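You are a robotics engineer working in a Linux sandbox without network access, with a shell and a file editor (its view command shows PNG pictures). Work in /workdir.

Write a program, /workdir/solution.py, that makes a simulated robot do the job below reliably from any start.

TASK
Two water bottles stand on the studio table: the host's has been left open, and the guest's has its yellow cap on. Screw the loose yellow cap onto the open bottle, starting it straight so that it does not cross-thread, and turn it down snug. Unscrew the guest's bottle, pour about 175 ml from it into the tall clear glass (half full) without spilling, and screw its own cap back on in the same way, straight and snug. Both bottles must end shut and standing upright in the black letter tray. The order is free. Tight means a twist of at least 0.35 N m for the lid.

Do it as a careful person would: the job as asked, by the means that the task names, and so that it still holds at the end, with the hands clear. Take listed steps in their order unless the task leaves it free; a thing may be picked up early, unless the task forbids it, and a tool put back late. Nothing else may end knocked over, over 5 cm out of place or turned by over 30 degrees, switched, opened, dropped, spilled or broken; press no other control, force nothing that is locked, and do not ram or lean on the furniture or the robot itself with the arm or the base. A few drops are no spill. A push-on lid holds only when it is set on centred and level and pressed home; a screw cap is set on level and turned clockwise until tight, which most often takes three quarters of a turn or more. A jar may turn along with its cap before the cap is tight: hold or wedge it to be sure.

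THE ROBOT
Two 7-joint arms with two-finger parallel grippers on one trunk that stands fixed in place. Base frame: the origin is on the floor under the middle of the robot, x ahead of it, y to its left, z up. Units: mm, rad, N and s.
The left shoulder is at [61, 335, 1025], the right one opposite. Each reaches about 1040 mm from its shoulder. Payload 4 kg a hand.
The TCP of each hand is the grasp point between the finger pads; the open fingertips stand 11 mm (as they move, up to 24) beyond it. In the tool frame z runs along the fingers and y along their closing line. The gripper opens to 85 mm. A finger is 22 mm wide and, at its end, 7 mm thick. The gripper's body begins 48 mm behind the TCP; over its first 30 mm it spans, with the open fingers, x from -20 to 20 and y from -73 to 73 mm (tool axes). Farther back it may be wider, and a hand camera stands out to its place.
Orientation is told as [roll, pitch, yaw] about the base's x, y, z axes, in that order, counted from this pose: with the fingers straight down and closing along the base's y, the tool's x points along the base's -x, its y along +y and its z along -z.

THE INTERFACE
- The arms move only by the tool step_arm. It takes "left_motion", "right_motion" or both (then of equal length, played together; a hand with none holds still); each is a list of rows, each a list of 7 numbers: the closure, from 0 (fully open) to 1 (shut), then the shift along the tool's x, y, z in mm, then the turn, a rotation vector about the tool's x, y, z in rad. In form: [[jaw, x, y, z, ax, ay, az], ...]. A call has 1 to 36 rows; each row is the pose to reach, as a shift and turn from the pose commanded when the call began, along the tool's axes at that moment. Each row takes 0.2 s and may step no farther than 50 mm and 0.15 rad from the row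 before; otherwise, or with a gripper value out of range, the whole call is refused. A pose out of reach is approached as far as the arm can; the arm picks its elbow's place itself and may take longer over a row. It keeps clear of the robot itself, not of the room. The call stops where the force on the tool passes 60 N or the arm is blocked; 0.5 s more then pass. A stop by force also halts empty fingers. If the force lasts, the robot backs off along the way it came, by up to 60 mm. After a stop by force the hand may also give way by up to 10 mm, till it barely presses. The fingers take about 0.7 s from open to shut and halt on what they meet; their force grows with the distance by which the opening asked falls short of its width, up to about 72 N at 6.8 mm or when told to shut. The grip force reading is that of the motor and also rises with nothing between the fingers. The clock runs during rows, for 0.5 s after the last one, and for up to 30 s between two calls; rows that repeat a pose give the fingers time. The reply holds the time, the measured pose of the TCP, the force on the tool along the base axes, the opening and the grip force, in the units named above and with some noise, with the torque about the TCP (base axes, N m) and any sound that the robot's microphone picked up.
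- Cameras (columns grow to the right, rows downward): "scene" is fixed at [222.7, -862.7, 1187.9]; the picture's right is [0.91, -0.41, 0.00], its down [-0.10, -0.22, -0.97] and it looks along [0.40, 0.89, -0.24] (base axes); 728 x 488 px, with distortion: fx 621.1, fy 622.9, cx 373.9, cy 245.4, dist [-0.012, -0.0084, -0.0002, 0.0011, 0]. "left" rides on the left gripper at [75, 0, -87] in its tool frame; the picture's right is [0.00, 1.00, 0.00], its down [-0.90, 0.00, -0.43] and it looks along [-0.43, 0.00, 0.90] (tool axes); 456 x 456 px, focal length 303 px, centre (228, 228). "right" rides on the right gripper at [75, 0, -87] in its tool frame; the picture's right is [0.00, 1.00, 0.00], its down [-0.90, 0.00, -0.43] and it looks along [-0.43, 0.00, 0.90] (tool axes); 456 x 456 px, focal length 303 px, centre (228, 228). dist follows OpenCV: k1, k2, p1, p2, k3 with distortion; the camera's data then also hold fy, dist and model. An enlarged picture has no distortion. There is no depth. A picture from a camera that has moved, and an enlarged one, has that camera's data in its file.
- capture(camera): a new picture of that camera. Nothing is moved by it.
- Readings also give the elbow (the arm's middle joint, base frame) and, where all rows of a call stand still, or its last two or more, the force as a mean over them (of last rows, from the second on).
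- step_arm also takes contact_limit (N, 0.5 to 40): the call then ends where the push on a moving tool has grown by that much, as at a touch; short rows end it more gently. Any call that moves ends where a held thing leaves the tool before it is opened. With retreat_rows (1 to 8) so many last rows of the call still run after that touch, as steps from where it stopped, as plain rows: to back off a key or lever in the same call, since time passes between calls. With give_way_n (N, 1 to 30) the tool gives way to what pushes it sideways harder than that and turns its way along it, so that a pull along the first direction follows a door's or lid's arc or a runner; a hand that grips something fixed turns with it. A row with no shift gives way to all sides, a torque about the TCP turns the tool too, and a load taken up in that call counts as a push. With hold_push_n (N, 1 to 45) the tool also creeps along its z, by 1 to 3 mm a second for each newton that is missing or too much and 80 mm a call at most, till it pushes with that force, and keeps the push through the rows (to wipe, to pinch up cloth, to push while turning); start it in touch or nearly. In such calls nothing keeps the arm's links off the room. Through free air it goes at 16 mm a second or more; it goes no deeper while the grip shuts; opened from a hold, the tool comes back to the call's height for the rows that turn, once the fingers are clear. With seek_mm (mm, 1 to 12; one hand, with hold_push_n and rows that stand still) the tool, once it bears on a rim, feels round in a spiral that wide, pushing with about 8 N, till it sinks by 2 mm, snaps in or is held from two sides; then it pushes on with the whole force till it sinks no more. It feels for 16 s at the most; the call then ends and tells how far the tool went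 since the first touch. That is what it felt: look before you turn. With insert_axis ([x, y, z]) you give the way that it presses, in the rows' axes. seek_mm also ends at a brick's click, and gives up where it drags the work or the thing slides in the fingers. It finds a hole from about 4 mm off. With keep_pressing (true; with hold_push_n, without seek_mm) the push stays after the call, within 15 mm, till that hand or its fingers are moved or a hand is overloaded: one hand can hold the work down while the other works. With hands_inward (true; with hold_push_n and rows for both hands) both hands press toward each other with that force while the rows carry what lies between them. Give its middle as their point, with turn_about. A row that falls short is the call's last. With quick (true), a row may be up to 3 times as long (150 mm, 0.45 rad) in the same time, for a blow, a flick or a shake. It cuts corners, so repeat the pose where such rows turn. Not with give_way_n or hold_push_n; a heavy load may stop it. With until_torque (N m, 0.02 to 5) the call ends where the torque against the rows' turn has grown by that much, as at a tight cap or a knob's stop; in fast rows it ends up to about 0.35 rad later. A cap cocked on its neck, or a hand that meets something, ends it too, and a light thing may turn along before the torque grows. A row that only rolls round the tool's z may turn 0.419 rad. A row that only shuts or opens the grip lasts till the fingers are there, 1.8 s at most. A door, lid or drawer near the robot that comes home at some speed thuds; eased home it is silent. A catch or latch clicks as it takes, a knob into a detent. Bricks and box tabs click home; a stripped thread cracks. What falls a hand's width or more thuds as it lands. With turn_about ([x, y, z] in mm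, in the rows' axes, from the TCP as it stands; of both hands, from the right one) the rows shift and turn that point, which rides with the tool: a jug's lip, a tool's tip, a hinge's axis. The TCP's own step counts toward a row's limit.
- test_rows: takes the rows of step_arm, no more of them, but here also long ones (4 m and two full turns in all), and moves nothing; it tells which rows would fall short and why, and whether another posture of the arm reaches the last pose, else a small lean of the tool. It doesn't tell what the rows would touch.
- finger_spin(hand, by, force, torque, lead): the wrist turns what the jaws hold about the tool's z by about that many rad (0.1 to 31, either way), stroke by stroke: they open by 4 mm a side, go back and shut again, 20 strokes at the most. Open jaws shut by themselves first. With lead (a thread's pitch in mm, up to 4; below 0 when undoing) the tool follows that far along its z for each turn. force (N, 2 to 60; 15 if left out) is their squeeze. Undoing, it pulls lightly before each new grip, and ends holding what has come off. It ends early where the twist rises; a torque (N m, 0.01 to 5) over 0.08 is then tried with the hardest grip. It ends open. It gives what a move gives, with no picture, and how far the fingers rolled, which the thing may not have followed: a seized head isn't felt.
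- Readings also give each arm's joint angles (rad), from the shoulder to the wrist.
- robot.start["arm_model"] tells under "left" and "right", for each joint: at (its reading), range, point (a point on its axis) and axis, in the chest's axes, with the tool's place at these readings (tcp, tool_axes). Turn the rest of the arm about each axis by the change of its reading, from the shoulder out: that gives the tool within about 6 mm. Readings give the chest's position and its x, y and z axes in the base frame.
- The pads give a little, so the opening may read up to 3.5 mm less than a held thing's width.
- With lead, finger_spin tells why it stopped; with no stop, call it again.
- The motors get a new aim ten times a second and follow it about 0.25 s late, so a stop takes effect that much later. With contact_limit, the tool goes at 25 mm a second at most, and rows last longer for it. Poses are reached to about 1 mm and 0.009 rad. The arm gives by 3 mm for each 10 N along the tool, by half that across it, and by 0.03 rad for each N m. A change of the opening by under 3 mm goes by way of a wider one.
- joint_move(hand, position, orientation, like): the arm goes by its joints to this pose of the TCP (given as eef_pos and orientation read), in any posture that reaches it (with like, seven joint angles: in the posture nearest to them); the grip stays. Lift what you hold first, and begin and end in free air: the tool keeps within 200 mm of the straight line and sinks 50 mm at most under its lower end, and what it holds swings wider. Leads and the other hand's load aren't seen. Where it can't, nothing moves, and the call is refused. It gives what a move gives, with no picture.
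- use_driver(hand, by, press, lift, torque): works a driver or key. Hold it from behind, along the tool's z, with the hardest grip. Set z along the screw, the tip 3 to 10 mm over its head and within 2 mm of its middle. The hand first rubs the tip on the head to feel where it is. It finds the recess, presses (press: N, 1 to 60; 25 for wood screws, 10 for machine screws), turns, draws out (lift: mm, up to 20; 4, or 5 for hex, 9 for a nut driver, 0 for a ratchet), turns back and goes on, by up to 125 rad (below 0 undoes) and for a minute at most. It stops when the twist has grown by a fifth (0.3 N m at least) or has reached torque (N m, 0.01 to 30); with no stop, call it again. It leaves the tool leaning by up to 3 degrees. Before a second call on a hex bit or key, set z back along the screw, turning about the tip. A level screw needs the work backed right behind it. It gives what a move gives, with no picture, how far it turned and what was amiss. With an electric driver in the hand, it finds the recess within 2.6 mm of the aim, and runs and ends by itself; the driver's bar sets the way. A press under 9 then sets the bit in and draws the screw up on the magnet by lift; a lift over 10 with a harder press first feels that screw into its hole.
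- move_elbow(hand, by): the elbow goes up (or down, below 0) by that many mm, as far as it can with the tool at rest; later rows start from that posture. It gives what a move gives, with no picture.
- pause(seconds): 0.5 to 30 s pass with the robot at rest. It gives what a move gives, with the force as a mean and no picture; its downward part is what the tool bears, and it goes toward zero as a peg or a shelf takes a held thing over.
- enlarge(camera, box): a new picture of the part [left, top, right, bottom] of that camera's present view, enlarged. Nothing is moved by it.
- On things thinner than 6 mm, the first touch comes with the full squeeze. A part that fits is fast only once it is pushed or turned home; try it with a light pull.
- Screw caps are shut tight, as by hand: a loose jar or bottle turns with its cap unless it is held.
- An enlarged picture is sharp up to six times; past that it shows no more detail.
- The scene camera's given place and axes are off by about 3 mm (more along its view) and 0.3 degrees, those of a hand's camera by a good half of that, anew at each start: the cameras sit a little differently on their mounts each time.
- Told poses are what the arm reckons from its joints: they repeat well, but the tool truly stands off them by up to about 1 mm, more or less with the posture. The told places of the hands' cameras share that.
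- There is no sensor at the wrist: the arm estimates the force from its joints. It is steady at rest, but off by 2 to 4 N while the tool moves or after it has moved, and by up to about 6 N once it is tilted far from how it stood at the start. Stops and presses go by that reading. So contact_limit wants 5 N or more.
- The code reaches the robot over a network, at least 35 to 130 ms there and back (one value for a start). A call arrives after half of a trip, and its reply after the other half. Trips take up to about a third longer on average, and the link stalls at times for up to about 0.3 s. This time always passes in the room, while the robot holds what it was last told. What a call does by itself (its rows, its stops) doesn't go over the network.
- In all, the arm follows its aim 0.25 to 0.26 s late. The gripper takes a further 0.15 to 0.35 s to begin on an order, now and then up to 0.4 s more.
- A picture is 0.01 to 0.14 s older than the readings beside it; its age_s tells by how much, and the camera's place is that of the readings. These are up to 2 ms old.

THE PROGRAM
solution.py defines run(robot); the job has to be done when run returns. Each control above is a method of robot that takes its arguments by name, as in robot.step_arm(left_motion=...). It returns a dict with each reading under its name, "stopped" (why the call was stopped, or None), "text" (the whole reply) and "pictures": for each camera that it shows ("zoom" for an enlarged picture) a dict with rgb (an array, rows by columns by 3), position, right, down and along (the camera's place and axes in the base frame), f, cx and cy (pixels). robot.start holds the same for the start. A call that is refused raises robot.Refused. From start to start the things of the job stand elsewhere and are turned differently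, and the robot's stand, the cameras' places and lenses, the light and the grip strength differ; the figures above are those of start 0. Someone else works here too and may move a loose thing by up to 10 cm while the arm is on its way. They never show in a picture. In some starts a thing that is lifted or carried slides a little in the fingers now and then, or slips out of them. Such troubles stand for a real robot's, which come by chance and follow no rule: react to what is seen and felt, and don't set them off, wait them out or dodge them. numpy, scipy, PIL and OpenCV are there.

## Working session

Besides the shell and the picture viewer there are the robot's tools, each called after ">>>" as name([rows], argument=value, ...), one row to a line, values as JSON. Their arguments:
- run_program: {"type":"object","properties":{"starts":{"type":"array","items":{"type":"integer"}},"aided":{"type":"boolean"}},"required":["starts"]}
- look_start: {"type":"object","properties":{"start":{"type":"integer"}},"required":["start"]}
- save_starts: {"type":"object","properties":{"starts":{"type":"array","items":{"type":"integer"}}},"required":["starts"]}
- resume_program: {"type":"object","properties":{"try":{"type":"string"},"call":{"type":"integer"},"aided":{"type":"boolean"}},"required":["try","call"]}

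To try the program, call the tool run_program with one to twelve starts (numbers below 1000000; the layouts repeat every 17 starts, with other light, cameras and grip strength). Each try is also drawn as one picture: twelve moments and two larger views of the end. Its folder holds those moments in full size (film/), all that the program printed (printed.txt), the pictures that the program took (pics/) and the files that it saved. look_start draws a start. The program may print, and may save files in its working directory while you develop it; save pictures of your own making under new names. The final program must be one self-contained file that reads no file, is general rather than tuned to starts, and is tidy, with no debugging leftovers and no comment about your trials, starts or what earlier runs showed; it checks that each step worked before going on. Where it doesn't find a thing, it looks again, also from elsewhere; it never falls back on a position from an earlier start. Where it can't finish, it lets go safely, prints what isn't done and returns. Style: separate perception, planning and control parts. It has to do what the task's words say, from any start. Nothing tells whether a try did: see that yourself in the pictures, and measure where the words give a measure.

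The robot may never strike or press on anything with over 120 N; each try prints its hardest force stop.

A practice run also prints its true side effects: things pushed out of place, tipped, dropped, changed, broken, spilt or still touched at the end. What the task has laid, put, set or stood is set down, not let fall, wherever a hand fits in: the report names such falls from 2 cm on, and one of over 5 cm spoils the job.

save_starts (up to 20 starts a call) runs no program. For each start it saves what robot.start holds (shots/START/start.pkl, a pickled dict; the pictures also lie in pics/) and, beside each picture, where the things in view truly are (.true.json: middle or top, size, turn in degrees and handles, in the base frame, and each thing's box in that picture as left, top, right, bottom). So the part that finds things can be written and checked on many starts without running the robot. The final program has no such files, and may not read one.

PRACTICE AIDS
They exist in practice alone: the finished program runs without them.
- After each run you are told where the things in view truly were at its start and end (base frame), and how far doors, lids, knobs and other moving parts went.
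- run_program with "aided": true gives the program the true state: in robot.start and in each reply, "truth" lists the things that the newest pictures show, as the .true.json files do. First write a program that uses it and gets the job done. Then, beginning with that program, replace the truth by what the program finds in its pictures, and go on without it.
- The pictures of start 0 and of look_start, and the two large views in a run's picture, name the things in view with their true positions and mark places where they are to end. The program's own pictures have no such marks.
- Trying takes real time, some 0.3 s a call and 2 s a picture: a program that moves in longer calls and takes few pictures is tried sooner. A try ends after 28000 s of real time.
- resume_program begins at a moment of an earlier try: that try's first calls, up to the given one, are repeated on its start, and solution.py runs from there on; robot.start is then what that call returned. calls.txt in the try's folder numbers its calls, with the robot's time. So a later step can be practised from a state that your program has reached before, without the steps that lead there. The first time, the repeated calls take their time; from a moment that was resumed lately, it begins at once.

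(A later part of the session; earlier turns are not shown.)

```bash
cd /workdir && wc -l src/*.py && cat src/p0*.py src/p1*.py src/p2*.py
```

```text
   70 src/p0_head.py
   63 src/p1_view.py
  142 src/p2_yellow.py
  188 src/p3_edges.py
  244 src/p4_plan.py
  276 src/p5_hand.py
  593 src/p6_job.py
 1576 total
"""Cap the host's bottle, pour the guest half a glass and leave both bottles shut in the tray.

The left hand holds, carries and pours; the right hand works the caps and watches the glass.
Lengths are in mm and angles in rad, in the robot's base frame unless a name says otherwise.
"""
from dataclasses import dataclass
from functools import cached_property
from itertools import product

import cv2
import numpy as np
from scipy.ndimage import gaussian_filter1d, maximum_filter
from scipy.optimize import least_squares
from scipy.spatial.transform import Rotation

deg = np.radians
UP = np.array([0.0, 0.0, 1.0])

# Sizes of the things; heights count from a thing's foot.
TABLE = 750.0
TRAY_FLOOR = TABLE + 4.0
TRAY_HALF = np.array([127.5, 172.5])
TRAY_WALL = 65.0
BOTTLE_RADIUS = 32.0
BOTTLE_HEIGHT = 216.0
RING_HEIGHT = 199.5
MOUTH_HEIGHT = 213.0
MOUTH_RADIUS = 11.0
CAP_SEAT = 203.0
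CAP_HEIGHT = 13.0
GLASS_RADIUS = 31.5
GLASS_BORE = 29.3
GLASS_HEIGHT = 150.0
GLASS_FLOOR = 13.0

# Outlines of the yellow parts, as (radius, height) circles.
CAP = ((15.65, 0.0), (15.65, 10.5), (14.3, CAP_HEIGHT))
OPEN_NECK = ((15.8, 197.3), (15.8, 201.5))
SHUT_NECK = OPEN_NECK + tuple((r, CAP_SEAT + z) for r, z in CAP)
THREAD = ((14.6, 202.5), (14.6, MOUTH_HEIGHT + 0.5))


class Trouble(Exception):
    """A step did not work and could not be put right."""


def unit(v):
    return np.asarray(v, float) / np.linalg.norm(v)


def heading(yaw):
    return np.array([np.cos(yaw), np.sin(yaw), 0.0])


def turn(axis, angle):
    return Rotation.from_rotvec(np.asarray(axis, float) * angle).as_matrix()


def at_height(point, z):
    return np.array([point[0], point[1], z], float)


def gap(a, b):
    """Horizontal distance between two points."""
    return float(np.hypot(a[0] - b[0], a[1] - b[1]))


def circle(count):
    angles = np.linspace(0, 2 * np.pi, count, endpoint=False)
    return np.column_stack([np.cos(angles), np.sin(angles), np.zeros(count)])


# ---------------------------------------------------------------- perception

class View:
    """One picture of a hand camera, with its geometry."""

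    def __init__(self, picture, shift=(0.0, 0.0, 0.0)):
        self.rgb = np.asarray(picture["rgb"], np.float32)
        self.eye = np.asarray(picture["position"], float) + shift
        self.axes = np.array([picture[k] for k in ("right", "down", "along")], float)
        self.f = float(picture["f"])
        self.centre = np.array([picture["cx"], picture["cy"]], float) - 0.5
        self.size = np.array(self.rgb.shape[1::-1])

    def project(self, points):
        local = (points - self.eye) @ self.axes.T
        return self.centre + self.f * local[..., :2] / np.maximum(local[..., 2:], 1e-3)

    def scale(self, point):
        """Pixels to the mm at a point."""
        return self.f / max((point - self.eye) @ self.axes[2], 1e-3)

    def on_level(self, pixel, z):
        """Where a pixel's ray meets the level z, or None."""
        ray = np.append((pixel - self.centre) / self.f, 1.0) @ self.axes
        reach = (z - self.eye[2]) / ray[2]
        return self.eye + reach * ray if reach > 0 else None

    def shows(self, pixels, margin=1):
        return np.all((pixels >= margin) & (pixels <= self.size - 1 - margin), axis=-1)

    @staticmethod
    def sample(image, pixels):
        grid = pixels.reshape(-1, pixels.shape[-2], 2).astype(np.float32)
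        values = cv2.remap(image, grid, None, cv2.INTER_LINEAR, borderMode=cv2.BORDER_REPLICATE)
        return values.reshape(pixels.shape[:-1] + image.shape[2:])

    @cached_property
    def balanced(self):
        """The picture with its colour cast taken out."""
        pixels = self.rgb[::3, ::3].reshape(-1, 3)
        top, low = pixels.max(1), pixels.min(1)
        plain = pixels[(top < 235) & (low > 25) & (low > 0.6 * top)]
        if len(plain) < 100:
            return self.rgb
        return self.rgb / np.median(plain / plain.mean(1, keepdims=True), axis=0)

    @cached_property
    def yellow(self):
        red, green, blue = cv2.split(cv2.GaussianBlur(self.balanced, (0, 0), 0.7))
        return np.minimum(red, green) - blue

    @cached_property
    def yellow_mask(self):
        red, green, _ = cv2.split(self.balanced)
        return ((self.yellow > 14 + 0.07 * np.maximum(red, green))
                & (red > 0.78 * green) & (green > 0.62 * red))

    @cached_property
    def tone(self):
        """Log brightness: its contrasts do not depend on the exposure."""
        return np.log(self.rgb.mean(2) + 20)


# How far a fit may stray from what is expected: in height, in lean about y and in width along y.
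STANDING = (2.0, 1e-4, 1e-4)
SQUEEZED = (1.0, 1e-4, 0.03)
HELD = (12.0, 0.2, 1e-4)


@dataclass
class Sighting:
    """A yellow part fitted to a picture."""
    foot: np.ndarray
    tilt: float
    support: float


def shape_points(shape, foot, axes=np.eye(3)):
    rim = circle(96)
    return foot + np.vstack([r * rim + z * UP for r, z in shape]) @ axes.T


def shape_middle(shape):
    return (shape[0][1] + shape[-1][1]) / 2


def hull_of(pixels):
    return cv2.convexHull(pixels.astype(np.float32))


def outline(pixels, count=120):
    """Points round the hull of some pixels, closer together in its bends, and their outward normals."""
    hull = hull_of(pixels)[:, 0].astype(float)
    sides = np.roll(hull, -1, 0) - hull
    lengths = np.linalg.norm(sides, axis=1)
    tangents = sides / lengths[:, None]
    weights = lengths * np.where(lengths > 0.03 * lengths.sum(), 2, 1)
    ends = np.cumsum(weights)
    along = (np.arange(count) + 0.5) / count * ends[-1]
    index = np.searchsorted(ends, along)
    points = hull[index] + sides[index] * (1 + (along - ends[index]) / weights[index])[:, None]
    normals = tangents[index, ::-1] * [1, -1]
    return points, normals * np.sign(np.sum(normals * (points - hull.mean(0)), 1))[:, None]


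def visible_outline(view, shape, foot, axes):
    """A shape's outline without what lies behind the clear neck of an open bottle."""
    points, normals = outline(view.project(shape_points(shape, foot, axes)))
    if shape is not OPEN_NECK:
        return points, normals
    neck = hull_of(view.project(shape_points(THREAD, foot, axes)))
    free = [cv2.pointPolygonTest(neck, tuple(point), False) < 0 for point in points]
    return points[free], normals[free]


def rough_shift(view, points, normals, scale, reach):
    """The shift in pixels and the zoom that lay an outline best on the edges of the yellow."""
    down, across = np.gradient(cv2.GaussianBlur(view.yellow, (0, 0), max(1.0, 0.45 * scale)))
    slopes = np.dstack([across, down])
    steps = np.arange(-reach, reach + 0.1, 0.7) * scale
    shifts = np.stack(np.meshgrid(steps, steps), -1).reshape(-1, 1, 2)
    middle, best = points.mean(0), (-np.inf, None, None)
    for zoom in (0.9, 0.95, 1.0, 1.05, 1.1):
        pixels = middle + zoom * (points - middle) + shifts
        fall = -np.sum(view.sample(slopes, pixels) * normals, -1) * view.shows(pixels)
        score = np.tanh(fall * scale / 60).mean(1) - 0.5 * abs(zoom - 1)
        if score.max() > best[0]:
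            best = (score.max(), shifts[score.argmax(), 0], zoom)
    return best[1:]


def yellow_edges(view, points, normals, reach):
    """Where the yellow ends along each normal: the pixels, and which of them are clear edges."""
    steps = np.arange(-reach - 3, reach + 3.25, 0.5)
    lines = points[:, None] + steps[:, None] * normals[:, None]
    fall = -gaussian_filter1d(view.sample(view.yellow, lines), 2.0, axis=1, order=1) * 2
    best = fall[:, 6:-6].argmax(1) + 6
    before, peak, after = (fall[np.arange(len(best)), best + k] for k in (-1, 0, 1))
    bend = np.minimum(before - 2 * peak + after, -1e-6)
    offset = steps[best] + 0.5 * np.clip(0.5 * (before - after) / bend, -1, 1)
    edges = points + offset[:, None] * normals
    return edges, (peak > 4) & (peak >= np.maximum(before, after)) & view.shows(edges, 2)


def fit_yellow(view, shape, foot, axes=np.eye(3), leeway=STANDING):
    """Fit a shape's outline to the yellow near `foot`; `axes` are the thing's, squashed or not."""
    middle = shape_middle(shape)

    def posed(state):
        frame = axes @ turn([0, 1, 0], state[3]) * [1, 1 + state[4], 1]
        return foot + axes @ (state[:3] + middle * UP) - middle * frame[:, 2], frame

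    def misfit(state):
        pixels = view.project(shape_points(shape, *posed(state)))
        return ((pixels @ normals.T).max(0) - np.sum(edges * normals, 1)) / scale + state[5]

    def residuals(state):
        errors = misfit(state)
        return np.append(errors / np.hypot(1, errors / reach * 2) / max(0.15, 0.8 / scale), state / loose)

    centre = foot + middle * axes[:, 2]
    scale = view.scale(centre)
    points, normals = visible_outline(view, shape, foot, axes)
    shift, zoom = rough_shift(view, points, normals, scale, 14)
    shift = shift + (1 - zoom) * (points.mean(0) - view.project(centre))
    moved = view.eye + (centre + shift @ view.axes[:2] / scale - view.eye) / zoom
    state = np.append(np.linalg.solve(axes, moved - centre), [0, 0, 0])
    loose = np.array([50, 50, *leeway, 0.04 + 0.2 / scale])
    for reach in (1.6, 1.0, 0.7):
        points, normals = visible_outline(view, shape, *posed(state))
        edges, clear = yellow_edges(view, points, normals, max(2.0, reach * scale))
        if clear.sum() < 20:
            return Sighting(foot, 0.0, 0.0)
        edges, normals = edges[clear], normals[clear]
        state = least_squares(residuals, state, x_scale=loose, max_nfev=15).x
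    close = np.abs(misfit(state)) < max(0.4, 1.5 / scale)
    support = close.sum() / max(view.shows(points, 2).sum(), 35) * (abs(state[5]) < 0.5)
    return Sighting(posed(state)[0], state[3], support)


def yellow_candidates(view, shape, floor):
    """Feet of the yellow patches that have about the shape's outline, best first."""
    mask = cv2.morphologyEx(view.yellow_mask.astype(np.uint8), cv2.MORPH_CLOSE, np.ones((3, 3)))
    found = []
    for contour in cv2.findContours(mask, cv2.RETR_EXTERNAL, cv2.CHAIN_APPROX_NONE)[0]:
        patch = contour[:, 0].astype(float)
        middle = view.on_level((patch.min(0) + patch.max(0)) / 2, floor + shape_middle(shape))
        if len(patch) < 14 or middle is None:
            continue
        foot = at_height(middle, floor)
        model = hull_of(view.project(shape_points(shape, foot)))
        hull = hull_of(patch)
        shared = cv2.intersectConvexConvex(model, hull)[0]
        overlap = shared / max(cv2.contourArea(model) + cv2.contourArea(hull) - shared, 1.0)
        if overlap > 0.45:
            found.append((overlap, foot))
    return [foot for _, foot in sorted(found, key=lambda item: -item[0])]


def yellow_on_top(view, foot):
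    """Whether a bottle's mouth is covered by yellow."""
    top = view.project(foot + MOUTH_HEIGHT * UP + np.vstack([r * circle(12) for r in (2, 5, 8)]))
    return view.sample(view.yellow_mask.astype(np.float32), top).mean() > 0.8
```

```bash
cd /workdir && cat src/p3*.py
```

```text
class Ground:
    """A grid over a part of the table, on which pictures are laid out at chosen heights."""

    def __init__(self, low, high, pitch):
        self.pitch = pitch
        self.points = np.stack(np.meshgrid(*(np.arange(a, b, pitch) for a, b in zip(low, high))), -1)

    def lines(self, view, z):
        """The direction of the edges at the level z (doubled angle, complex), and where it is seen."""
        pixels = view.project(np.dstack([self.points, np.full(self.points.shape[:2], z)]))
        seen = view.shows(pixels, 2)
        grain = max(0.6, 0.6 / (view.scale(at_height(self.points.mean((0, 1)), z)) * self.pitch))
        flat = cv2.GaussianBlur(view.sample(view.tone, pixels), (0, 0), min(grain, 1.0))
        down, across = np.gradient(flat)
        slope = (across + 1j * down) ** 2
        power = cv2.GaussianBlur(np.abs(slope), (0, 0), 1.2)
        floor = 2 * np.median(power[seen]) if seen.any() else 1.0
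        parts = [cv2.GaussianBlur(part, (0, 0), 1.2) * seen / (power + floor + 1e-9)
                 for part in (slope.real, slope.imag)]
        return parts[0] + 1j * parts[1], seen

    def match(self, lines, seen, points, normals):
        """For each place: how well edges run along a figure set there, and how much of it is seen."""
        cells = np.round(points[:, :2] / self.pitch).astype(int)
        half = np.abs(cells).max()
        kernels = np.zeros((3, 2 * half + 1, 2 * half + 1), np.float32)
        doubled = (normals[:, 0] + 1j * normals[:, 1]) ** 2
        for kernel, weights in zip(kernels, (doubled.real, doubled.imag, np.ones(len(cells)))):
            np.add.at(kernel, (cells[:, 1] + half, cells[:, 0] + half), weights / len(cells))
        real, imag, share = (cv2.filter2D(image.astype(np.float32), -1, kernel, borderType=0)
                             for image, kernel in zip((lines.real, lines.imag, seen), kernels))
        return real + imag, share

    def peaks(self, score, count, apart):
        tops = np.argwhere(score == maximum_filter(score, int(apart / self.pitch) * 2 + 1))
        tops = sorted(map(tuple, tops), key=lambda cell: -score[cell])[:count]
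        return [(float(score[cell]), at_height(self.points[cell], TABLE)) for cell in tops]


def glass_candidates(views, low, high, pitch):
    """Places where a glass's rim and floor circles are both drawn, best first, with their scores."""
    ground = Ground(np.subtract(low, 40), np.add(high, 40), pitch)
    ring = circle(240)
    scores = []
    for radius, height in ((GLASS_RADIUS - 0.8, GLASS_HEIGHT), (GLASS_BORE - 1.0, GLASS_FLOOR)):
        total, share = np.sum([ground.match(*ground.lines(view, TABLE + height), radius * ring, ring)
                               for view in views], axis=0)
        scores.append(np.maximum(total, 0) / np.maximum(share, min(len(views), 2)))
    rim, floor = scores
    return ground.peaks(np.sqrt(rim * maximum_filter(floor, 5)), 6, 25)


def locate_glass(view, near, reach):
    """The foot of the glass in an enlarged view, if it stands within `reach` of `near`."""
    score, foot = glass_candidates([view], near[:2] - reach, near[:2] + reach, 0.8)[0]
    return foot if score > 0.3 else None


def water_level(before, view, glass, low, high):
    """The height between `low` and `high` at which a new edge runs round the glass's bore."""
    def slope(patch):
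        rise = gaussian_filter1d(patch, 2.0, axis=0, order=1)
        return np.linalg.norm(gaussian_filter1d(rise, 1.0, axis=1), axis=2)

    heights = np.arange(GLASS_FLOOR - 3, GLASS_HEIGHT - 30, 0.5)
    away, score = np.arctan2(*(glass - view.eye)[1::-1]), 0
    for side in (away, away + np.pi):
        arc = np.array([heading(side + angle) for angle in np.linspace(-1.1, 1.1, 67)])
        pixels = view.project(glass + GLASS_BORE * arc + heights[:, None, None] * UP)
        new, old = (np.log(view.sample(picture.rgb, pixels) + 20) for picture in (view, before))
        edges = np.minimum(slope(new), slope(new - old))
        score = score + (edges / (edges + max(3 * np.median(edges), 0.01))).mean(1)
    return float(heights[np.argmax(score * (heights >= low) * (heights <= high))])


@dataclass
class Tray:
    """The letter tray; its open end lies toward its own -y."""
    centre: np.ndarray
    yaw: float

    def place(self, x, y, z=TRAY_FLOOR):
        return at_height(self.centre + turn(UP, self.yaw) @ [x, y, 0.0], z)

    def local(self, points):
        return ((points - self.centre) @ turn(UP, self.yaw))[..., :2]

    def contains(self, point, margin=0.0):
        return bool(np.all(np.abs(self.local(point)) < TRAY_HALF - margin))

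    def walls(self):
        """Points along everything that stands at full height, the stubs at the open end included."""
        stubs = [[side * (TRAY_HALF[0] - inset), -TRAY_HALF[1], 0.0]
                 for side in (-1, 1) for inset in (12, 24, 36)]
        points = np.vstack([tray_figure(0.0, False)[0][::4], stubs])
        return self.centre + points @ turn(UP, self.yaw).T


def tray_figure(yaw, closed):
    """Points and normals of the tray's three walls and, if `closed`, of its front edge."""
    sides = [(1, 0), (-1, 0), (0, 1)] + [(0, -1)] * closed
    points, normals = [], []
    for side in np.array(sides):
        along = side[::-1] * TRAY_HALF
        for step in np.linspace(-1, 1, int(np.abs(along).sum())):
            points.append([*(side * (TRAY_HALF - 1.5) + step * along), 0.0])
            normals.append([*side, 0.0])
    frame = turn(UP, yaw).T
    return np.array(points) @ frame, np.array(normals) @ frame


def locate_tray(views, low, high, yaws):
    """The tray pose whose wall tops and floor are drawn best, or None if none is drawn well."""
    ground = Ground(low, high, 2.5)
    layers = []
    for height, closed in ((TABLE + TRAY_WALL, False), (TRAY_FLOOR, True)):
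        lines, seen = np.sum([ground.lines(view, height) for view in views], axis=0)
        layers.append((lines / np.maximum(seen.real, 1), seen.real > 0, closed))
    best = (0.42, None)
    for yaw in yaws:
        score = sum(ground.match(lines, seen, *tray_figure(yaw, closed))[0]
                    for lines, seen, closed in layers) / 2
        cell = np.unravel_index(score.argmax(), score.shape)
        if score[cell] > best[0]:
            best = (float(score[cell]), Tray(at_height(ground.points[cell], TABLE), yaw))
    return best[1]


class Eye:
    """The camera of one hand."""

    def __init__(self, robot, hand):
        self.robot, self.hand = robot, hand
        self.shift = np.zeros(3)
        self.model = self.wide()
        self.place = hand.frame.T @ (self.model.eye - hand.position)
        self.axes = self.model.axes @ hand.frame

    def view(self, picture):
        return View(picture, self.hand.frame @ self.shift)

    def wide(self):
        return self.view(self.robot.capture(camera=self.hand.side)["pictures"][self.hand.side])

    def enlarged(self, point, span):
        """An enlarged picture, `span` mm wide, round a point in the tool's axes; None if out of sight."""
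        local = self.axes @ (point - self.place)
        size, f = self.model.size, self.model.f
        pixel = self.model.centre + f * local[:2] / max(local[2], 1e-3)
        if local[2] < 20 or not self.model.shows(pixel, 0):
            return None
        half = int(np.clip(span / 2 * f / local[2], size.min() / 12, size.min() / 2))
        corner = np.clip(pixel.astype(int) - half, 0, size - 2 * half)
        box = [int(v) for v in (*corner, *(corner + 2 * half))]
        return self.robot.enlarge(camera=self.hand.side, box=box)["pictures"]["zoom"]

    def close(self, point, span):
        """An enlarged view round a point, or None."""
        picture = self.enlarged(self.hand.frame.T @ (point - self.hand.position), span)
        return picture and self.view(picture)

    def close_in_hand(self, point, span):
        """The same for a point in the tool's axes, as a view in those axes."""
        picture = self.enlarged(point, span)
        mount = dict(zip(("position", "right", "down", "along"), (self.place, *self.axes)))
        return picture and View({**picture, **mount}, self.shift)

    def measure(self, shape, foot, axes=np.eye(3), leeway=STANDING, check_top=False):
        """The exact foot of an upright yellow part that stands at about `foot`, or None.

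        With `check_top`, a bottle must also be capped just when the shape is.
        """
        view = self.close(foot + shape_middle(shape) * UP, 64)
        if view is None:
            return None
        seen = fit_yellow(view, shape, foot, axes, leeway)
        if seen.support < 0.6 or abs(seen.foot[2] - foot[2]) > 10:
            return None
        if check_top and shape is not CAP and yellow_on_top(view, seen.foot) != (shape is SHUT_NECK):
            return None
        return seen.foot

    def measure_glass(self, foot, reach=25):
        """The exact foot of a glass that stands at about `foot`, or None."""
        view = self.close(foot + GLASS_HEIGHT / 2 * UP, 190)
        return view and locate_glass(view, foot, reach)
```

```bash
cd /workdir && cat src/p4*.py src/p5*.py
```

```text
# ---------------------------------------------------------------- planning

SHOULDERS = {"left": np.array([61.0, 335.0, 1025.0]), "right": np.array([61.0, -335.0, 1025.0])}
UPPER_ARM, FOREARM, HAND_LENGTH = 420.8, 314.3, 309.5
JOINT_LIMITS = np.array([3.05, 2.2, 3.05, 2.53, 3.05, 2.04, 3.05])

SAFE_HEIGHT = 1100.0
BODY_GRIP = 115.0       # TCP over the bottle's foot when the body is held
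CAP_GRIP = 26.0         # TCP over the cap's lower edge when the cap is held
HOVER = 70.0            # how far above a grip from the top the hand looks
STAND_OFF = 75.0        # how far behind a grip from the side the hand looks
HOLD_PITCH = deg(12)
LOW_CARRY = TABLE + 35
HIGH_CARRY = TABLE + TRAY_WALL + 22
POUR_CARRY = TABLE + GLASS_HEIGHT + 25
READY_TILT = deg(55)    # no water runs yet
MOST_TILT = deg(86)


def side_frame(yaw, pitch):
    """Tool axes with the fingers toward `yaw` and `pitch` below level, the camera on top."""
    along = np.cos(pitch) * heading(yaw) - np.sin(pitch) * UP
    across = heading(yaw - np.pi / 2)
    return np.column_stack([np.cross(across, along), across, along])


def top_frame(yaw):
    return side_frame(yaw, np.pi / 2)


def upright(yaw):
    """Axes of an upright thing that share their y with a hand that heads toward `yaw`."""
    return turn(UP, yaw + np.pi)


def bearing(start, end):
    return float(np.arctan2(end[1] - start[1], end[0] - start[0]))


def wrap(angle):
    return (angle + np.pi) % (2 * np.pi) - np.pi


def posture(side, position, frame):
    """Joint angles that reach a pose with the elbow up."""
    arm = position - HAND_LENGTH * frame[:, 2] - SHOULDERS[side]
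    swing = np.arctan2(arm[1], arm[0])
    bend = np.arccos(np.clip((arm @ arm - UPPER_ARM ** 2 - FOREARM ** 2)
                             / (2 * UPPER_ARM * FOREARM), -1, 1))
    lift = (np.arctan2(np.hypot(*arm[:2]), arm[2])
            - np.arctan2(FOREARM * np.sin(bend), UPPER_ARM + FOREARM * np.cos(bend)))
    wrist = (turn(UP, swing) @ turn([0, 1, 0], lift + bend)).T @ frame @ np.diag([-1, -1, 1])
    twist, flex = np.arctan2(wrist[1, 2], wrist[0, 2]), np.arccos(np.clip(wrist[2, 2], -1, 1))
    roll = np.arctan2(wrist[2, 1], -wrist[2, 0])
    if abs(twist) > np.pi / 2 or (side == "left" and frame[2, 2] > -0.4):
        twist, flex, roll = wrap(twist + np.pi), -flex, wrap(roll + np.pi)
    sign = 1 if side == "left" else -1
    return np.array([-sign * swing, lift, 0, bend, sign * twist, flex, sign * roll])


def slack(side, poses):
    """The least room that any joint has left in any of the poses."""
    angles = np.array([posture(side, *pose) for pose in poses])
    return min((JOINT_LIMITS - np.abs(angles)).min(), angles[:, 3].min() - 0.2)


def room(points, radii, obstacles):
    """The least horizontal distance between some discs and the bottles or glass at `obstacles`."""
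    if not len(obstacles):
        return np.inf
    apart = np.linalg.norm(np.asarray(points)[:, None, :2] - np.array(obstacles)[:, :2], axis=2)
    return float((apart.min(1) - radii).min()) - BOTTLE_RADIUS


def hand_room(grip, yaw, obstacles, stand_off=0.0):
    """Room round the left hand, wrist and forearm when they hold a bottle from the side."""
    back = np.arange(0, HAND_LENGTH + stand_off, 20)
    hand = grip - back[:, None] * heading(yaw)
    forearm = hand[-1] + np.array([[40], [80], [120]]) * heading(bearing(hand[-1], SHOULDERS["left"]))
    radii = np.append(np.where(back < 100 + stand_off, 72, 52), [50, 45, 35])
    return room(np.vstack([hand, forearm]), radii, obstacles)


def strain(joint_slack, free_room):
    """What a plan costs for coming near the joints' limits or other things; inf if it cannot go."""
    if joint_slack < 0.02 or free_room < 8:
        return np.inf
    return 4 * max(0, 1 - joint_slack / 0.3) ** 2 + 4 * max(0, 1 - free_room / 70) ** 2


def cheapest(options, what):
    cost, choice = min(options, key=lambda option: option[0], default=(np.inf, None))
    if cost == np.inf:
        raise Trouble(f"no way to {what}")
    return choice


def hold_poses(foot, yaw):
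    """The left hand's poses above, before and round a bottle's body."""
    grip, frame = foot + BODY_GRIP * UP, side_frame(yaw, HOLD_PITCH)
    before = grip - STAND_OFF * heading(yaw) + 25 * UP
    return (at_height(before, SAFE_HEIGHT), frame), (before, frame), (grip, frame)


def hold_options(foot, obstacles):
    for yaw in deg(np.arange(-90, -19, 5)):
        poses = hold_poses(foot, yaw)
        level = (at_height(poses[1][0], 960), poses[1][1])
        cost = strain(slack("left", (*poses, level)), hand_room(foot, yaw, obstacles, STAND_OFF))
        yield cost + 0.3 * abs(yaw - bearing(SHOULDERS["left"], foot)), yaw


def plan_hold(foot, obstacles):
    """The heading from which the left hand best holds a bottle."""
    return cheapest(hold_options(foot, obstacles), "hold the bottle")


def top_slack(side, foot, heights):
    frame = top_frame(bearing(SHOULDERS[side], foot))
    return slack(side, [(at_height(foot, z), frame) for z in heights])


def plan_spot(tray, wish, obstacles):
    """A place in the tray, near `wish`, at which both hands can work on a bottle; and the heading."""
    options = []
    for x, y in product(range(-50, 51, 25), range(-100, 101, 25)):
        foot = tray.place(x, y)
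        cost = strain(top_slack("right", foot, (980, SAFE_HEIGHT)), room([foot], 75, obstacles))
        if cost < np.inf:
            hold, yaw = min(hold_options(foot, obstacles))
            options.append((cost + hold + gap((x, y), wish) / 60, (foot, yaw)))
    return cheapest(options, "work on the bottle in the tray")


def trace(corners, step):
    """Evenly spaced points along a line with corners."""
    corners = np.array(corners, float)
    ends = np.append(0, np.cumsum(np.linalg.norm(np.diff(corners, axis=0), axis=1)))
    along = np.linspace(0, ends[-1], int(ends[-1] / step) + 2)
    return np.column_stack([np.interp(along, ends, column) for column in corners.T])


def plan_route(start, goal, yaws, tray, obstacles, from_side):
    """Corners of the way that a bottle's foot takes: as low as it can be, and on the robot's side."""
    far = max(start[0], goal[0]) + 10
    vias = product(np.arange(far, tray.centre[0] - 180, -30),
                   np.arange(min(start[1], goal[1]) - 30, max(start[1], goal[1]) + 60, 30))
    walls, options = tray.walls(), []
    for via in [[], *([at_height(point, TABLE)] for point in vias)]:
        corners = [at_height(point, TABLE) for point in (start, *via, goal)]
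        points = trace(corners, 15)
        free, joints = room(points, BOTTLE_RADIUS, obstacles), 1.0
        if from_side:
            stages = list(zip(points, np.linspace(*yaws, len(points))))[::4]
            free = min(free, *(hand_room(point, yaw, obstacles) for point, yaw in stages))
            joints = slack("left", [hold_poses(at_height(point, HIGH_CARRY), yaw)[2]
                                    for point, yaw in stages])
        low = room(points, 0, walls) > 22
        length = sum(gap(a, b) for a, b in zip(corners, corners[1:]))
        options.append((strain(joints, free) + length / 100 + 2 * (not low),
                        [at_height(point, LOW_CARRY if low else HIGH_CARRY) for point in corners]))
    return cheapest(options, "carry the bottle")


def plan_cap_pick(foot, tray, obstacles):
    """The heading at which the right hand has most room round a cap that lies at `foot`."""
    ahead, options = bearing(SHOULDERS["right"], foot), []
    body = np.array([[0, 0, 0], [75, 0, 0], [-30, 0, 0], [0, 40, 0], [0, -40, 0]])
    fingers = np.array([[0, y, 0] for y in (-36, -18, 0, 18, 36)])
    for yaw in ahead + deg(np.arange(-150, 151, 15)):
        frame = turn(UP, yaw).T
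        free = min(room(foot + body @ frame, np.array([46, 32, 32, 25, 25]), obstacles),
                   room(foot + fingers @ frame, 12 - BOTTLE_RADIUS, tray.walls()))
        options.append((strain(1, free + 6) + 0.2 * abs(yaw - ahead), yaw))
    return cheapest(options, "reach the cap")


def pour_pose(load, glass, yaw, tilt):
    """The hand's pose that tilts its bottle over the glass with the lip as low as is safe."""
    forward = heading(yaw + np.pi / 2)
    profile = trace([(MOUTH_RADIUS, MOUTH_HEIGHT), (14, 211), (17, 196), (14, 188),
                     (BOTTLE_RADIUS, 128), (BOTTLE_RADIUS, 0)], 2)
    out, up = (profile - profile[0]).T
    angle = max(tilt, READY_TILT)
    ahead = 3 + out * np.cos(angle) + up * np.sin(angle)
    drop = out * np.sin(angle) - up * np.cos(angle)
    near_rim = np.minimum(ahead + GLASS_RADIUS + 7, 0) * 4
    lip_z = max((drop + near_rim).max() + TABLE + GLASS_HEIGHT + 9, drop.max() + HIGH_CARRY - 5)
    lip = load.foot + load.axes @ [0, -MOUTH_RADIUS, MOUTH_HEIGHT]

    def frame(angle):
        return turn(heading(yaw), -angle) @ upright(yaw) @ load.axes.T

    position = at_height(glass + 3 * forward, lip_z) - frame(angle) @ lip
    early = max(0.0, 1 - tilt / READY_TILT)
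    position[2] += early * (POUR_CARRY - (frame(0) @ load.foot)[2] - position[2])
    return position, frame(tilt)


def plan_pour(load, glass, start, start_yaw, obstacles):
    """The heading of the left hand while it pours."""
    options = []
    for yaw in deg(np.arange(-95, -34, 5)):
        poses = [pour_pose(load, glass, yaw, tilt) for tilt in np.linspace(0, MOST_TILT, 7)]
        for share in (0.25, 0.5, 0.75):
            between = start_yaw + share * (yaw - start_yaw)
            poses.append((start + share * (poses[0][0] - start), side_frame(between, HOLD_PITCH)))
        body = glass - np.array([[60], [120], [180]]) * heading(yaw + np.pi / 2)
        free = min(room(body, BOTTLE_RADIUS, obstacles), hand_room(poses[0][0], yaw, obstacles))
        options.append((strain(slack("left", poses), free) + abs(yaw - deg(-65)), yaw))
    return cheapest(options, "pour")


def aim(position, target, above_axis=0.0):
    """A pose from which the hand's camera shows a target, that angle above its picture's middle."""
    yaw, pitch = bearing(position, target), 0.0
    for _ in range(3):
        eye = position + side_frame(yaw, pitch) @ [75, 0, -87]
        pitch = np.arctan2(eye[2] - target[2], gap(eye, target)) - deg(25.5) + above_axis
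    return position, side_frame(yaw, pitch)


def glass_watch_pose(glass, spot, tray):
    """Where the right hand watches the glass, past the cap that it holds and clear of the left."""
    x = min(glass[0] + 60, tray.centre[0] + 70)
    return aim(np.array([x, spot[1] - 210, SAFE_HEIGHT]), glass + GLASS_HEIGHT / 2 * UP, deg(14))


def lookouts(side):
    """Poses from which a hand's camera sees its half of the table; the later ones are spares."""
    sign = 1 if side == "left" else -1
    places = [(370, 130, -10, 55), (370, 420, 0, 55), (330, 280, 0, 45), (400, 620, 5, 55),
              (480, 400, 0, 65), (480, 130, -10, 65)]
    return [(np.array([x, sign * y, 1190.0]), side_frame(sign * deg(yaw), deg(pitch)))
            for x, y, yaw, pitch in places]


def rest_pose(side, tray):
    """A pose out of the other hand's way; the right hand has the tray in view from there."""
    if side == "left":
        return np.array([330.0, 520.0, 1230.0]), side_frame(0, deg(55))
    return aim(np.array([320.0, -300.0, 1290.0]), tray.centre, deg(17))


# ---------------------------------------------------------------- control

OPEN, ROUND_BODY, ROUND_CAP, LOOSE_ON_CAP = 0.0, 0.1, 0.42, 0.53
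ON_BODY, ON_CAP, HARD_ON_CAP = 0.39, 0.71, 0.73
BODY_WIDTHS, CAP_WIDTHS = (54.5, 66.0), (28.5, 35.0)
REFERENCE = np.diag([-1.0, 1.0, -1.0])


@dataclass(eq=False)
class Thing:
    """A cap or a bottle, known by its yellow part, and where it last stood."""
    name: str
    shape: tuple
    foot: np.ndarray = None


@dataclass
class Load:
    """How a held thing sits in the hand, in the tool's axes."""
    thing: Thing
    shape: tuple
    foot: np.ndarray
    axes: np.ndarray
    squash: np.ndarray
    fit_offset: np.ndarray = 0.0
    fit_tilt: float = 0.0
    slid: np.ndarray = 0.0
    leaned: float = 0.0

    def has_slid(self, distance, angle):
        return np.linalg.norm(self.slid) > distance or abs(self.leaned) > angle


def ease(rows):
    """Shares of a way that starts and ends slowly and is nowhere faster than one of `rows` rows."""
    count = int(rows * np.pi / 2) + 1
    return (1 - np.cos(np.pi * np.arange(1, count + 1) / count)) / 2


class Hand:
    """One arm with its gripper and camera."""

    def __init__(self, robot, side, readings):
        self.robot, self.side, self.readings = robot, side, readings
        self.jaw = OPEN
        self.load = None
        self.eye = Eye(robot, self)

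    def read(self, name):
        return np.array(self.readings[f"{self.side}_{name}"], float)

    @property
    def position(self):
        return self.read("eef_pos")

    @property
    def frame(self):
        return Rotation.from_euler("xyz", self.read("orientation")).as_matrix() @ REFERENCE

    @property
    def yaw(self):
        return wrap(bearing((0, 0), self.frame[:, 1]) + np.pi / 2)

    @property
    def sideways(self):
        return self.frame[2, 2] > -0.5

    # Moving

    def call(self, control, **arguments):
        """Use a control of the robot; returns why it stopped early, or None."""
        reply = getattr(self.robot, control)(**arguments)
        self.readings.update(reply)
        if self.load and self.read("grip_force") < 8:
            thing = self.load.thing
            thing.foot, self.load = at_height(self.load_foot, thing.foot[2]), None
            raise Trouble(f"the {thing.name} slipped out of the {self.side} hand")
        return reply["stopped"]

    def pause(self, seconds):
        self.call("pause", seconds=seconds)

    def play(self, poses, **options):
        """Pass through poses, one to a row; returns why the hand stopped early, or None."""
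        position, frame = self.position, self.frame
        for first in range(0, len(poses), 36):
            rows, spin = [], np.zeros(3)
            for target, axes in poses[first:first + 36]:
                short = Rotation.from_matrix(frame.T @ axes).as_rotvec()
                long = short - 2 * np.pi * short / max(np.linalg.norm(short), 1e-9)
                spin = min(short, long, key=lambda way: np.linalg.norm(way - spin))
                rows.append([self.jaw, *map(float, frame.T @ (target - position)), *map(float, spin)])
            stopped = self.call("step_arm", **{f"{self.side}_motion": rows}, **options)
            if stopped:
                return stopped
            position, frame = target, axes
        return None

    def check_arrival(self, position, stopped):
        if stopped or np.linalg.norm(self.position - position) > 8:
            raise Trouble(f"the {self.side} hand did not get through: {stopped or 'out of reach'}")

    def follow(self, poses):
        """Pass through poses, which has to bring the hand to the last one."""
        self.check_arrival(poses[-1][0], self.play(poses))

    def line(self, position, frame, step, eased=True):
        """Poses on the straight way to a pose."""
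        start, axes = self.position, self.frame
        spin = Rotation.from_matrix(axes.T @ frame).as_rotvec()
        rows = max(np.linalg.norm(position - start) / step, np.linalg.norm(spin) / 0.14)
        shares = ease(rows) if eased else np.linspace(0, 1, int(rows) + 2)[1:]
        return [(start + share * (position - start), axes @ turn(spin, share)) for share in shares]

    def go(self, position, frame=None):
        frame = self.frame if frame is None else frame
        self.follow(self.line(position, frame, 25 if self.load else 45))

    def go_exactly(self, position, frame):
        for _ in range(3):
            self.go(position, frame)
            if gap(self.position, position) < 0.4:
                return

    def try_swing(self, position, frame):
        angles = Rotation.from_matrix(frame @ REFERENCE).as_euler("xyz")
        try:
            stopped = self.call("joint_move", hand=self.side, position=position.tolist(),
                                orientation=angles.tolist(),
                                like=posture(self.side, position, frame).tolist())
        except self.robot.Refused:
            return False
        self.check_arrival(position, stopped)
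        return True

    def swing(self, position, frame):
        """Go to a pose high above the table, if possible by the joints and with the elbow up."""
        if self.try_swing(position, frame):
            return
        between = at_height((self.position + position) / 2, SAFE_HEIGHT + 40)
        plain = side_frame(bearing(SHOULDERS[self.side], between), deg(75))
        if not (self.try_swing(between, plain) and self.try_swing(position, frame)):
            self.go(position, frame)

    def feel(self, position, frame=None, step=1.5, limit=6):
        """Move gently toward a pose; returns whether the hand met something on the way."""
        frame = self.frame if frame is None else frame
        return bool(self.play(self.line(position, frame, step, eased=False), contact_limit=limit))

    def creep(self, position, frame):
        """Move to a pose beside or round a thing, where nothing should be met."""
        if self.feel(position, frame, 5, 9) and self.feel(position, frame, 2, 9):
            raise Trouble(f"the {self.side} hand met something on its way in")

    def roll_poses(self, angle, step, rise=0.0):
        """Poses that turn the hand anticlockwise, seen from above, about the thing that it holds."""
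        position, frame = self.position, self.frame
        pivot = self.load_foot if self.load else position
        turns = np.linspace(0, angle, int(abs(angle) / step) + 2)[1:]
        return [(pivot + turn(UP, a) @ (position - pivot) + rise * a * UP, turn(UP, a) @ frame)
                for a in turns]

    def withdraw(self):
        """Rise clear of everything, first opening and backing off if nothing is held."""
        if not self.load and self.sideways and self.position[2] < SAFE_HEIGHT - 20:
            self.release(OPEN)
            self.go(self.position - STAND_OFF * heading(self.yaw))
        elif not self.load and self.jaw > LOOSE_ON_CAP:
            self.release(LOOSE_ON_CAP)
        if self.position[2] < SAFE_HEIGHT - 5:
            self.go(at_height(self.position, SAFE_HEIGHT))

    # Gripping

    def set_jaw(self, jaw):
        if jaw != self.jaw:
            self.jaw = jaw
            self.play([(self.position, self.frame)])

    def release(self, jaw):
        self.load = None
        self.set_jaw(jaw)

    def take(self, thing, jaw):
        """Grip a thing that stands upright between the fingers; a bottle's body gives a little."""
        self.set_jaw(jaw)
        self.pause(0.5)
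        width, (least, most) = self.read("grip_width"), BODY_WIDTHS if self.sideways else CAP_WIDTHS
        if not least < width < most or self.read("grip_force") < 12:
            raise Trouble(f"the {self.side} hand did not get hold of the {thing.name}")
        squash = min(1.0, width / (2 * BOTTLE_RADIUS - 1)) if self.sideways else 1.0
        self.load = Load(thing, OPEN_NECK if self.sideways else thing.shape,
                         self.frame.T @ (thing.foot - self.position) * [1, 0, 1],
                         self.frame.T @ upright(self.yaw), np.array([1, squash, 1]))

    @property
    def load_foot(self):
        return self.position + self.frame @ self.load.foot

    @property
    def load_axes(self):
        return self.frame @ self.load.axes * self.load.squash

    def sight_load(self):
        """How far the held thing's yellow part looks off its known place, and how it leans."""
        load = self.load
        middle = shape_middle(load.shape) * UP
        view = self.eye.close_in_hand(load.foot + load.axes @ middle, 64)
        for drop in (0, 22, 44) if view else ():
            foot = load.foot - drop * load.axes[:, 2]
            seen = fit_yellow(view, load.shape, foot, load.axes * load.squash, HELD)
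            if seen.support > 0.5:
                offset = seen.foot - load.foot + load.axes @ (turn([0, 1, 0], seen.tilt) @ middle - middle)
                return offset * [1, 0, 1], seen.tilt
        raise Trouble(f"the {load.thing.name} is not to be seen in the {self.side} hand")

    def learn_load(self):
        """See how the gripped thing looks while it is known to be upright."""
        offset, self.load.fit_tilt = self.sight_load()
        if self.load.shape is CAP:
            self.load.foot += offset
        else:
            self.load.fit_offset = offset

    def check_load(self):
        """Look at the held thing and note how it has slid; returns whether it has."""
        (offset, tilt), load = self.sight_load(), self.load
        shift, lean = offset - load.fit_offset, tilt - load.fit_tilt
        if np.linalg.norm(shift) < 0.8 and abs(lean) < deg(2):
            return False
        print(f"The {load.thing.name} has slid by {np.linalg.norm(shift):.1f} mm "
              f"and {np.degrees(lean):.1f} degrees.")
        middle = shape_middle(load.shape) * UP
        part = load.foot + load.axes @ middle + shift
        load.axes = load.axes @ turn([0, 1, 0], lean)
        load.foot = part - load.axes @ middle
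        load.slid, load.leaned = load.slid + shift, load.leaned + lean
        return True

    # Carrying

    def pose_for(self, foot, yaw):
        """The pose that puts the held thing upright with its foot at `foot`."""
        frame = upright(yaw) @ self.load.axes.T
        return foot - frame @ self.load.foot, frame

    def carry(self, corners, yaw=None):
        """Take the held thing's foot along a line with corners, turning to `yaw` on the way."""
        points, start = trace([self.load_foot, *corners], 1), self.yaw
        change = 0.0 if yaw is None else wrap(yaw - start)
        lean = np.arccos(min(self.load_axes[2, 2], 1.0))
        if lean > deg(2):
            self.go(*self.pose_for(points[0], start))
        self.follow([self.pose_for(points[round(share * (len(points) - 1))], start + share * change)
                     for share in ease(max(len(points) / 22, abs(change) / 0.1))])

    def set_down(self, foot):
        """Lower the held thing until it stands at `foot`."""
        self.carry([foot + 25 * UP])
        self.check_load()
        self.carry([foot + 7 * UP])
        for _ in range(3):
            if self.feel(*self.pose_for(foot - 9 * UP, self.yaw)) and self.load_foot[2] < foot[2] + 5:
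                self.load.thing.foot = at_height(self.load_foot, foot[2])
                return
        raise Trouble(f"the {self.load.thing.name} did not come to stand")

    def feel_down(self, floor):
        """Lower the held thing by touch alone, however it may hang, and let go of it."""
        goal = self.position + (floor - 9 - self.load_foot[2]) * UP
        if self.feel(goal, step=3):
            self.feel(goal, step=1)
        self.load.thing.foot = at_height(self.load_foot, floor)
        self.release(OPEN if self.sideways else ROUND_CAP)
```

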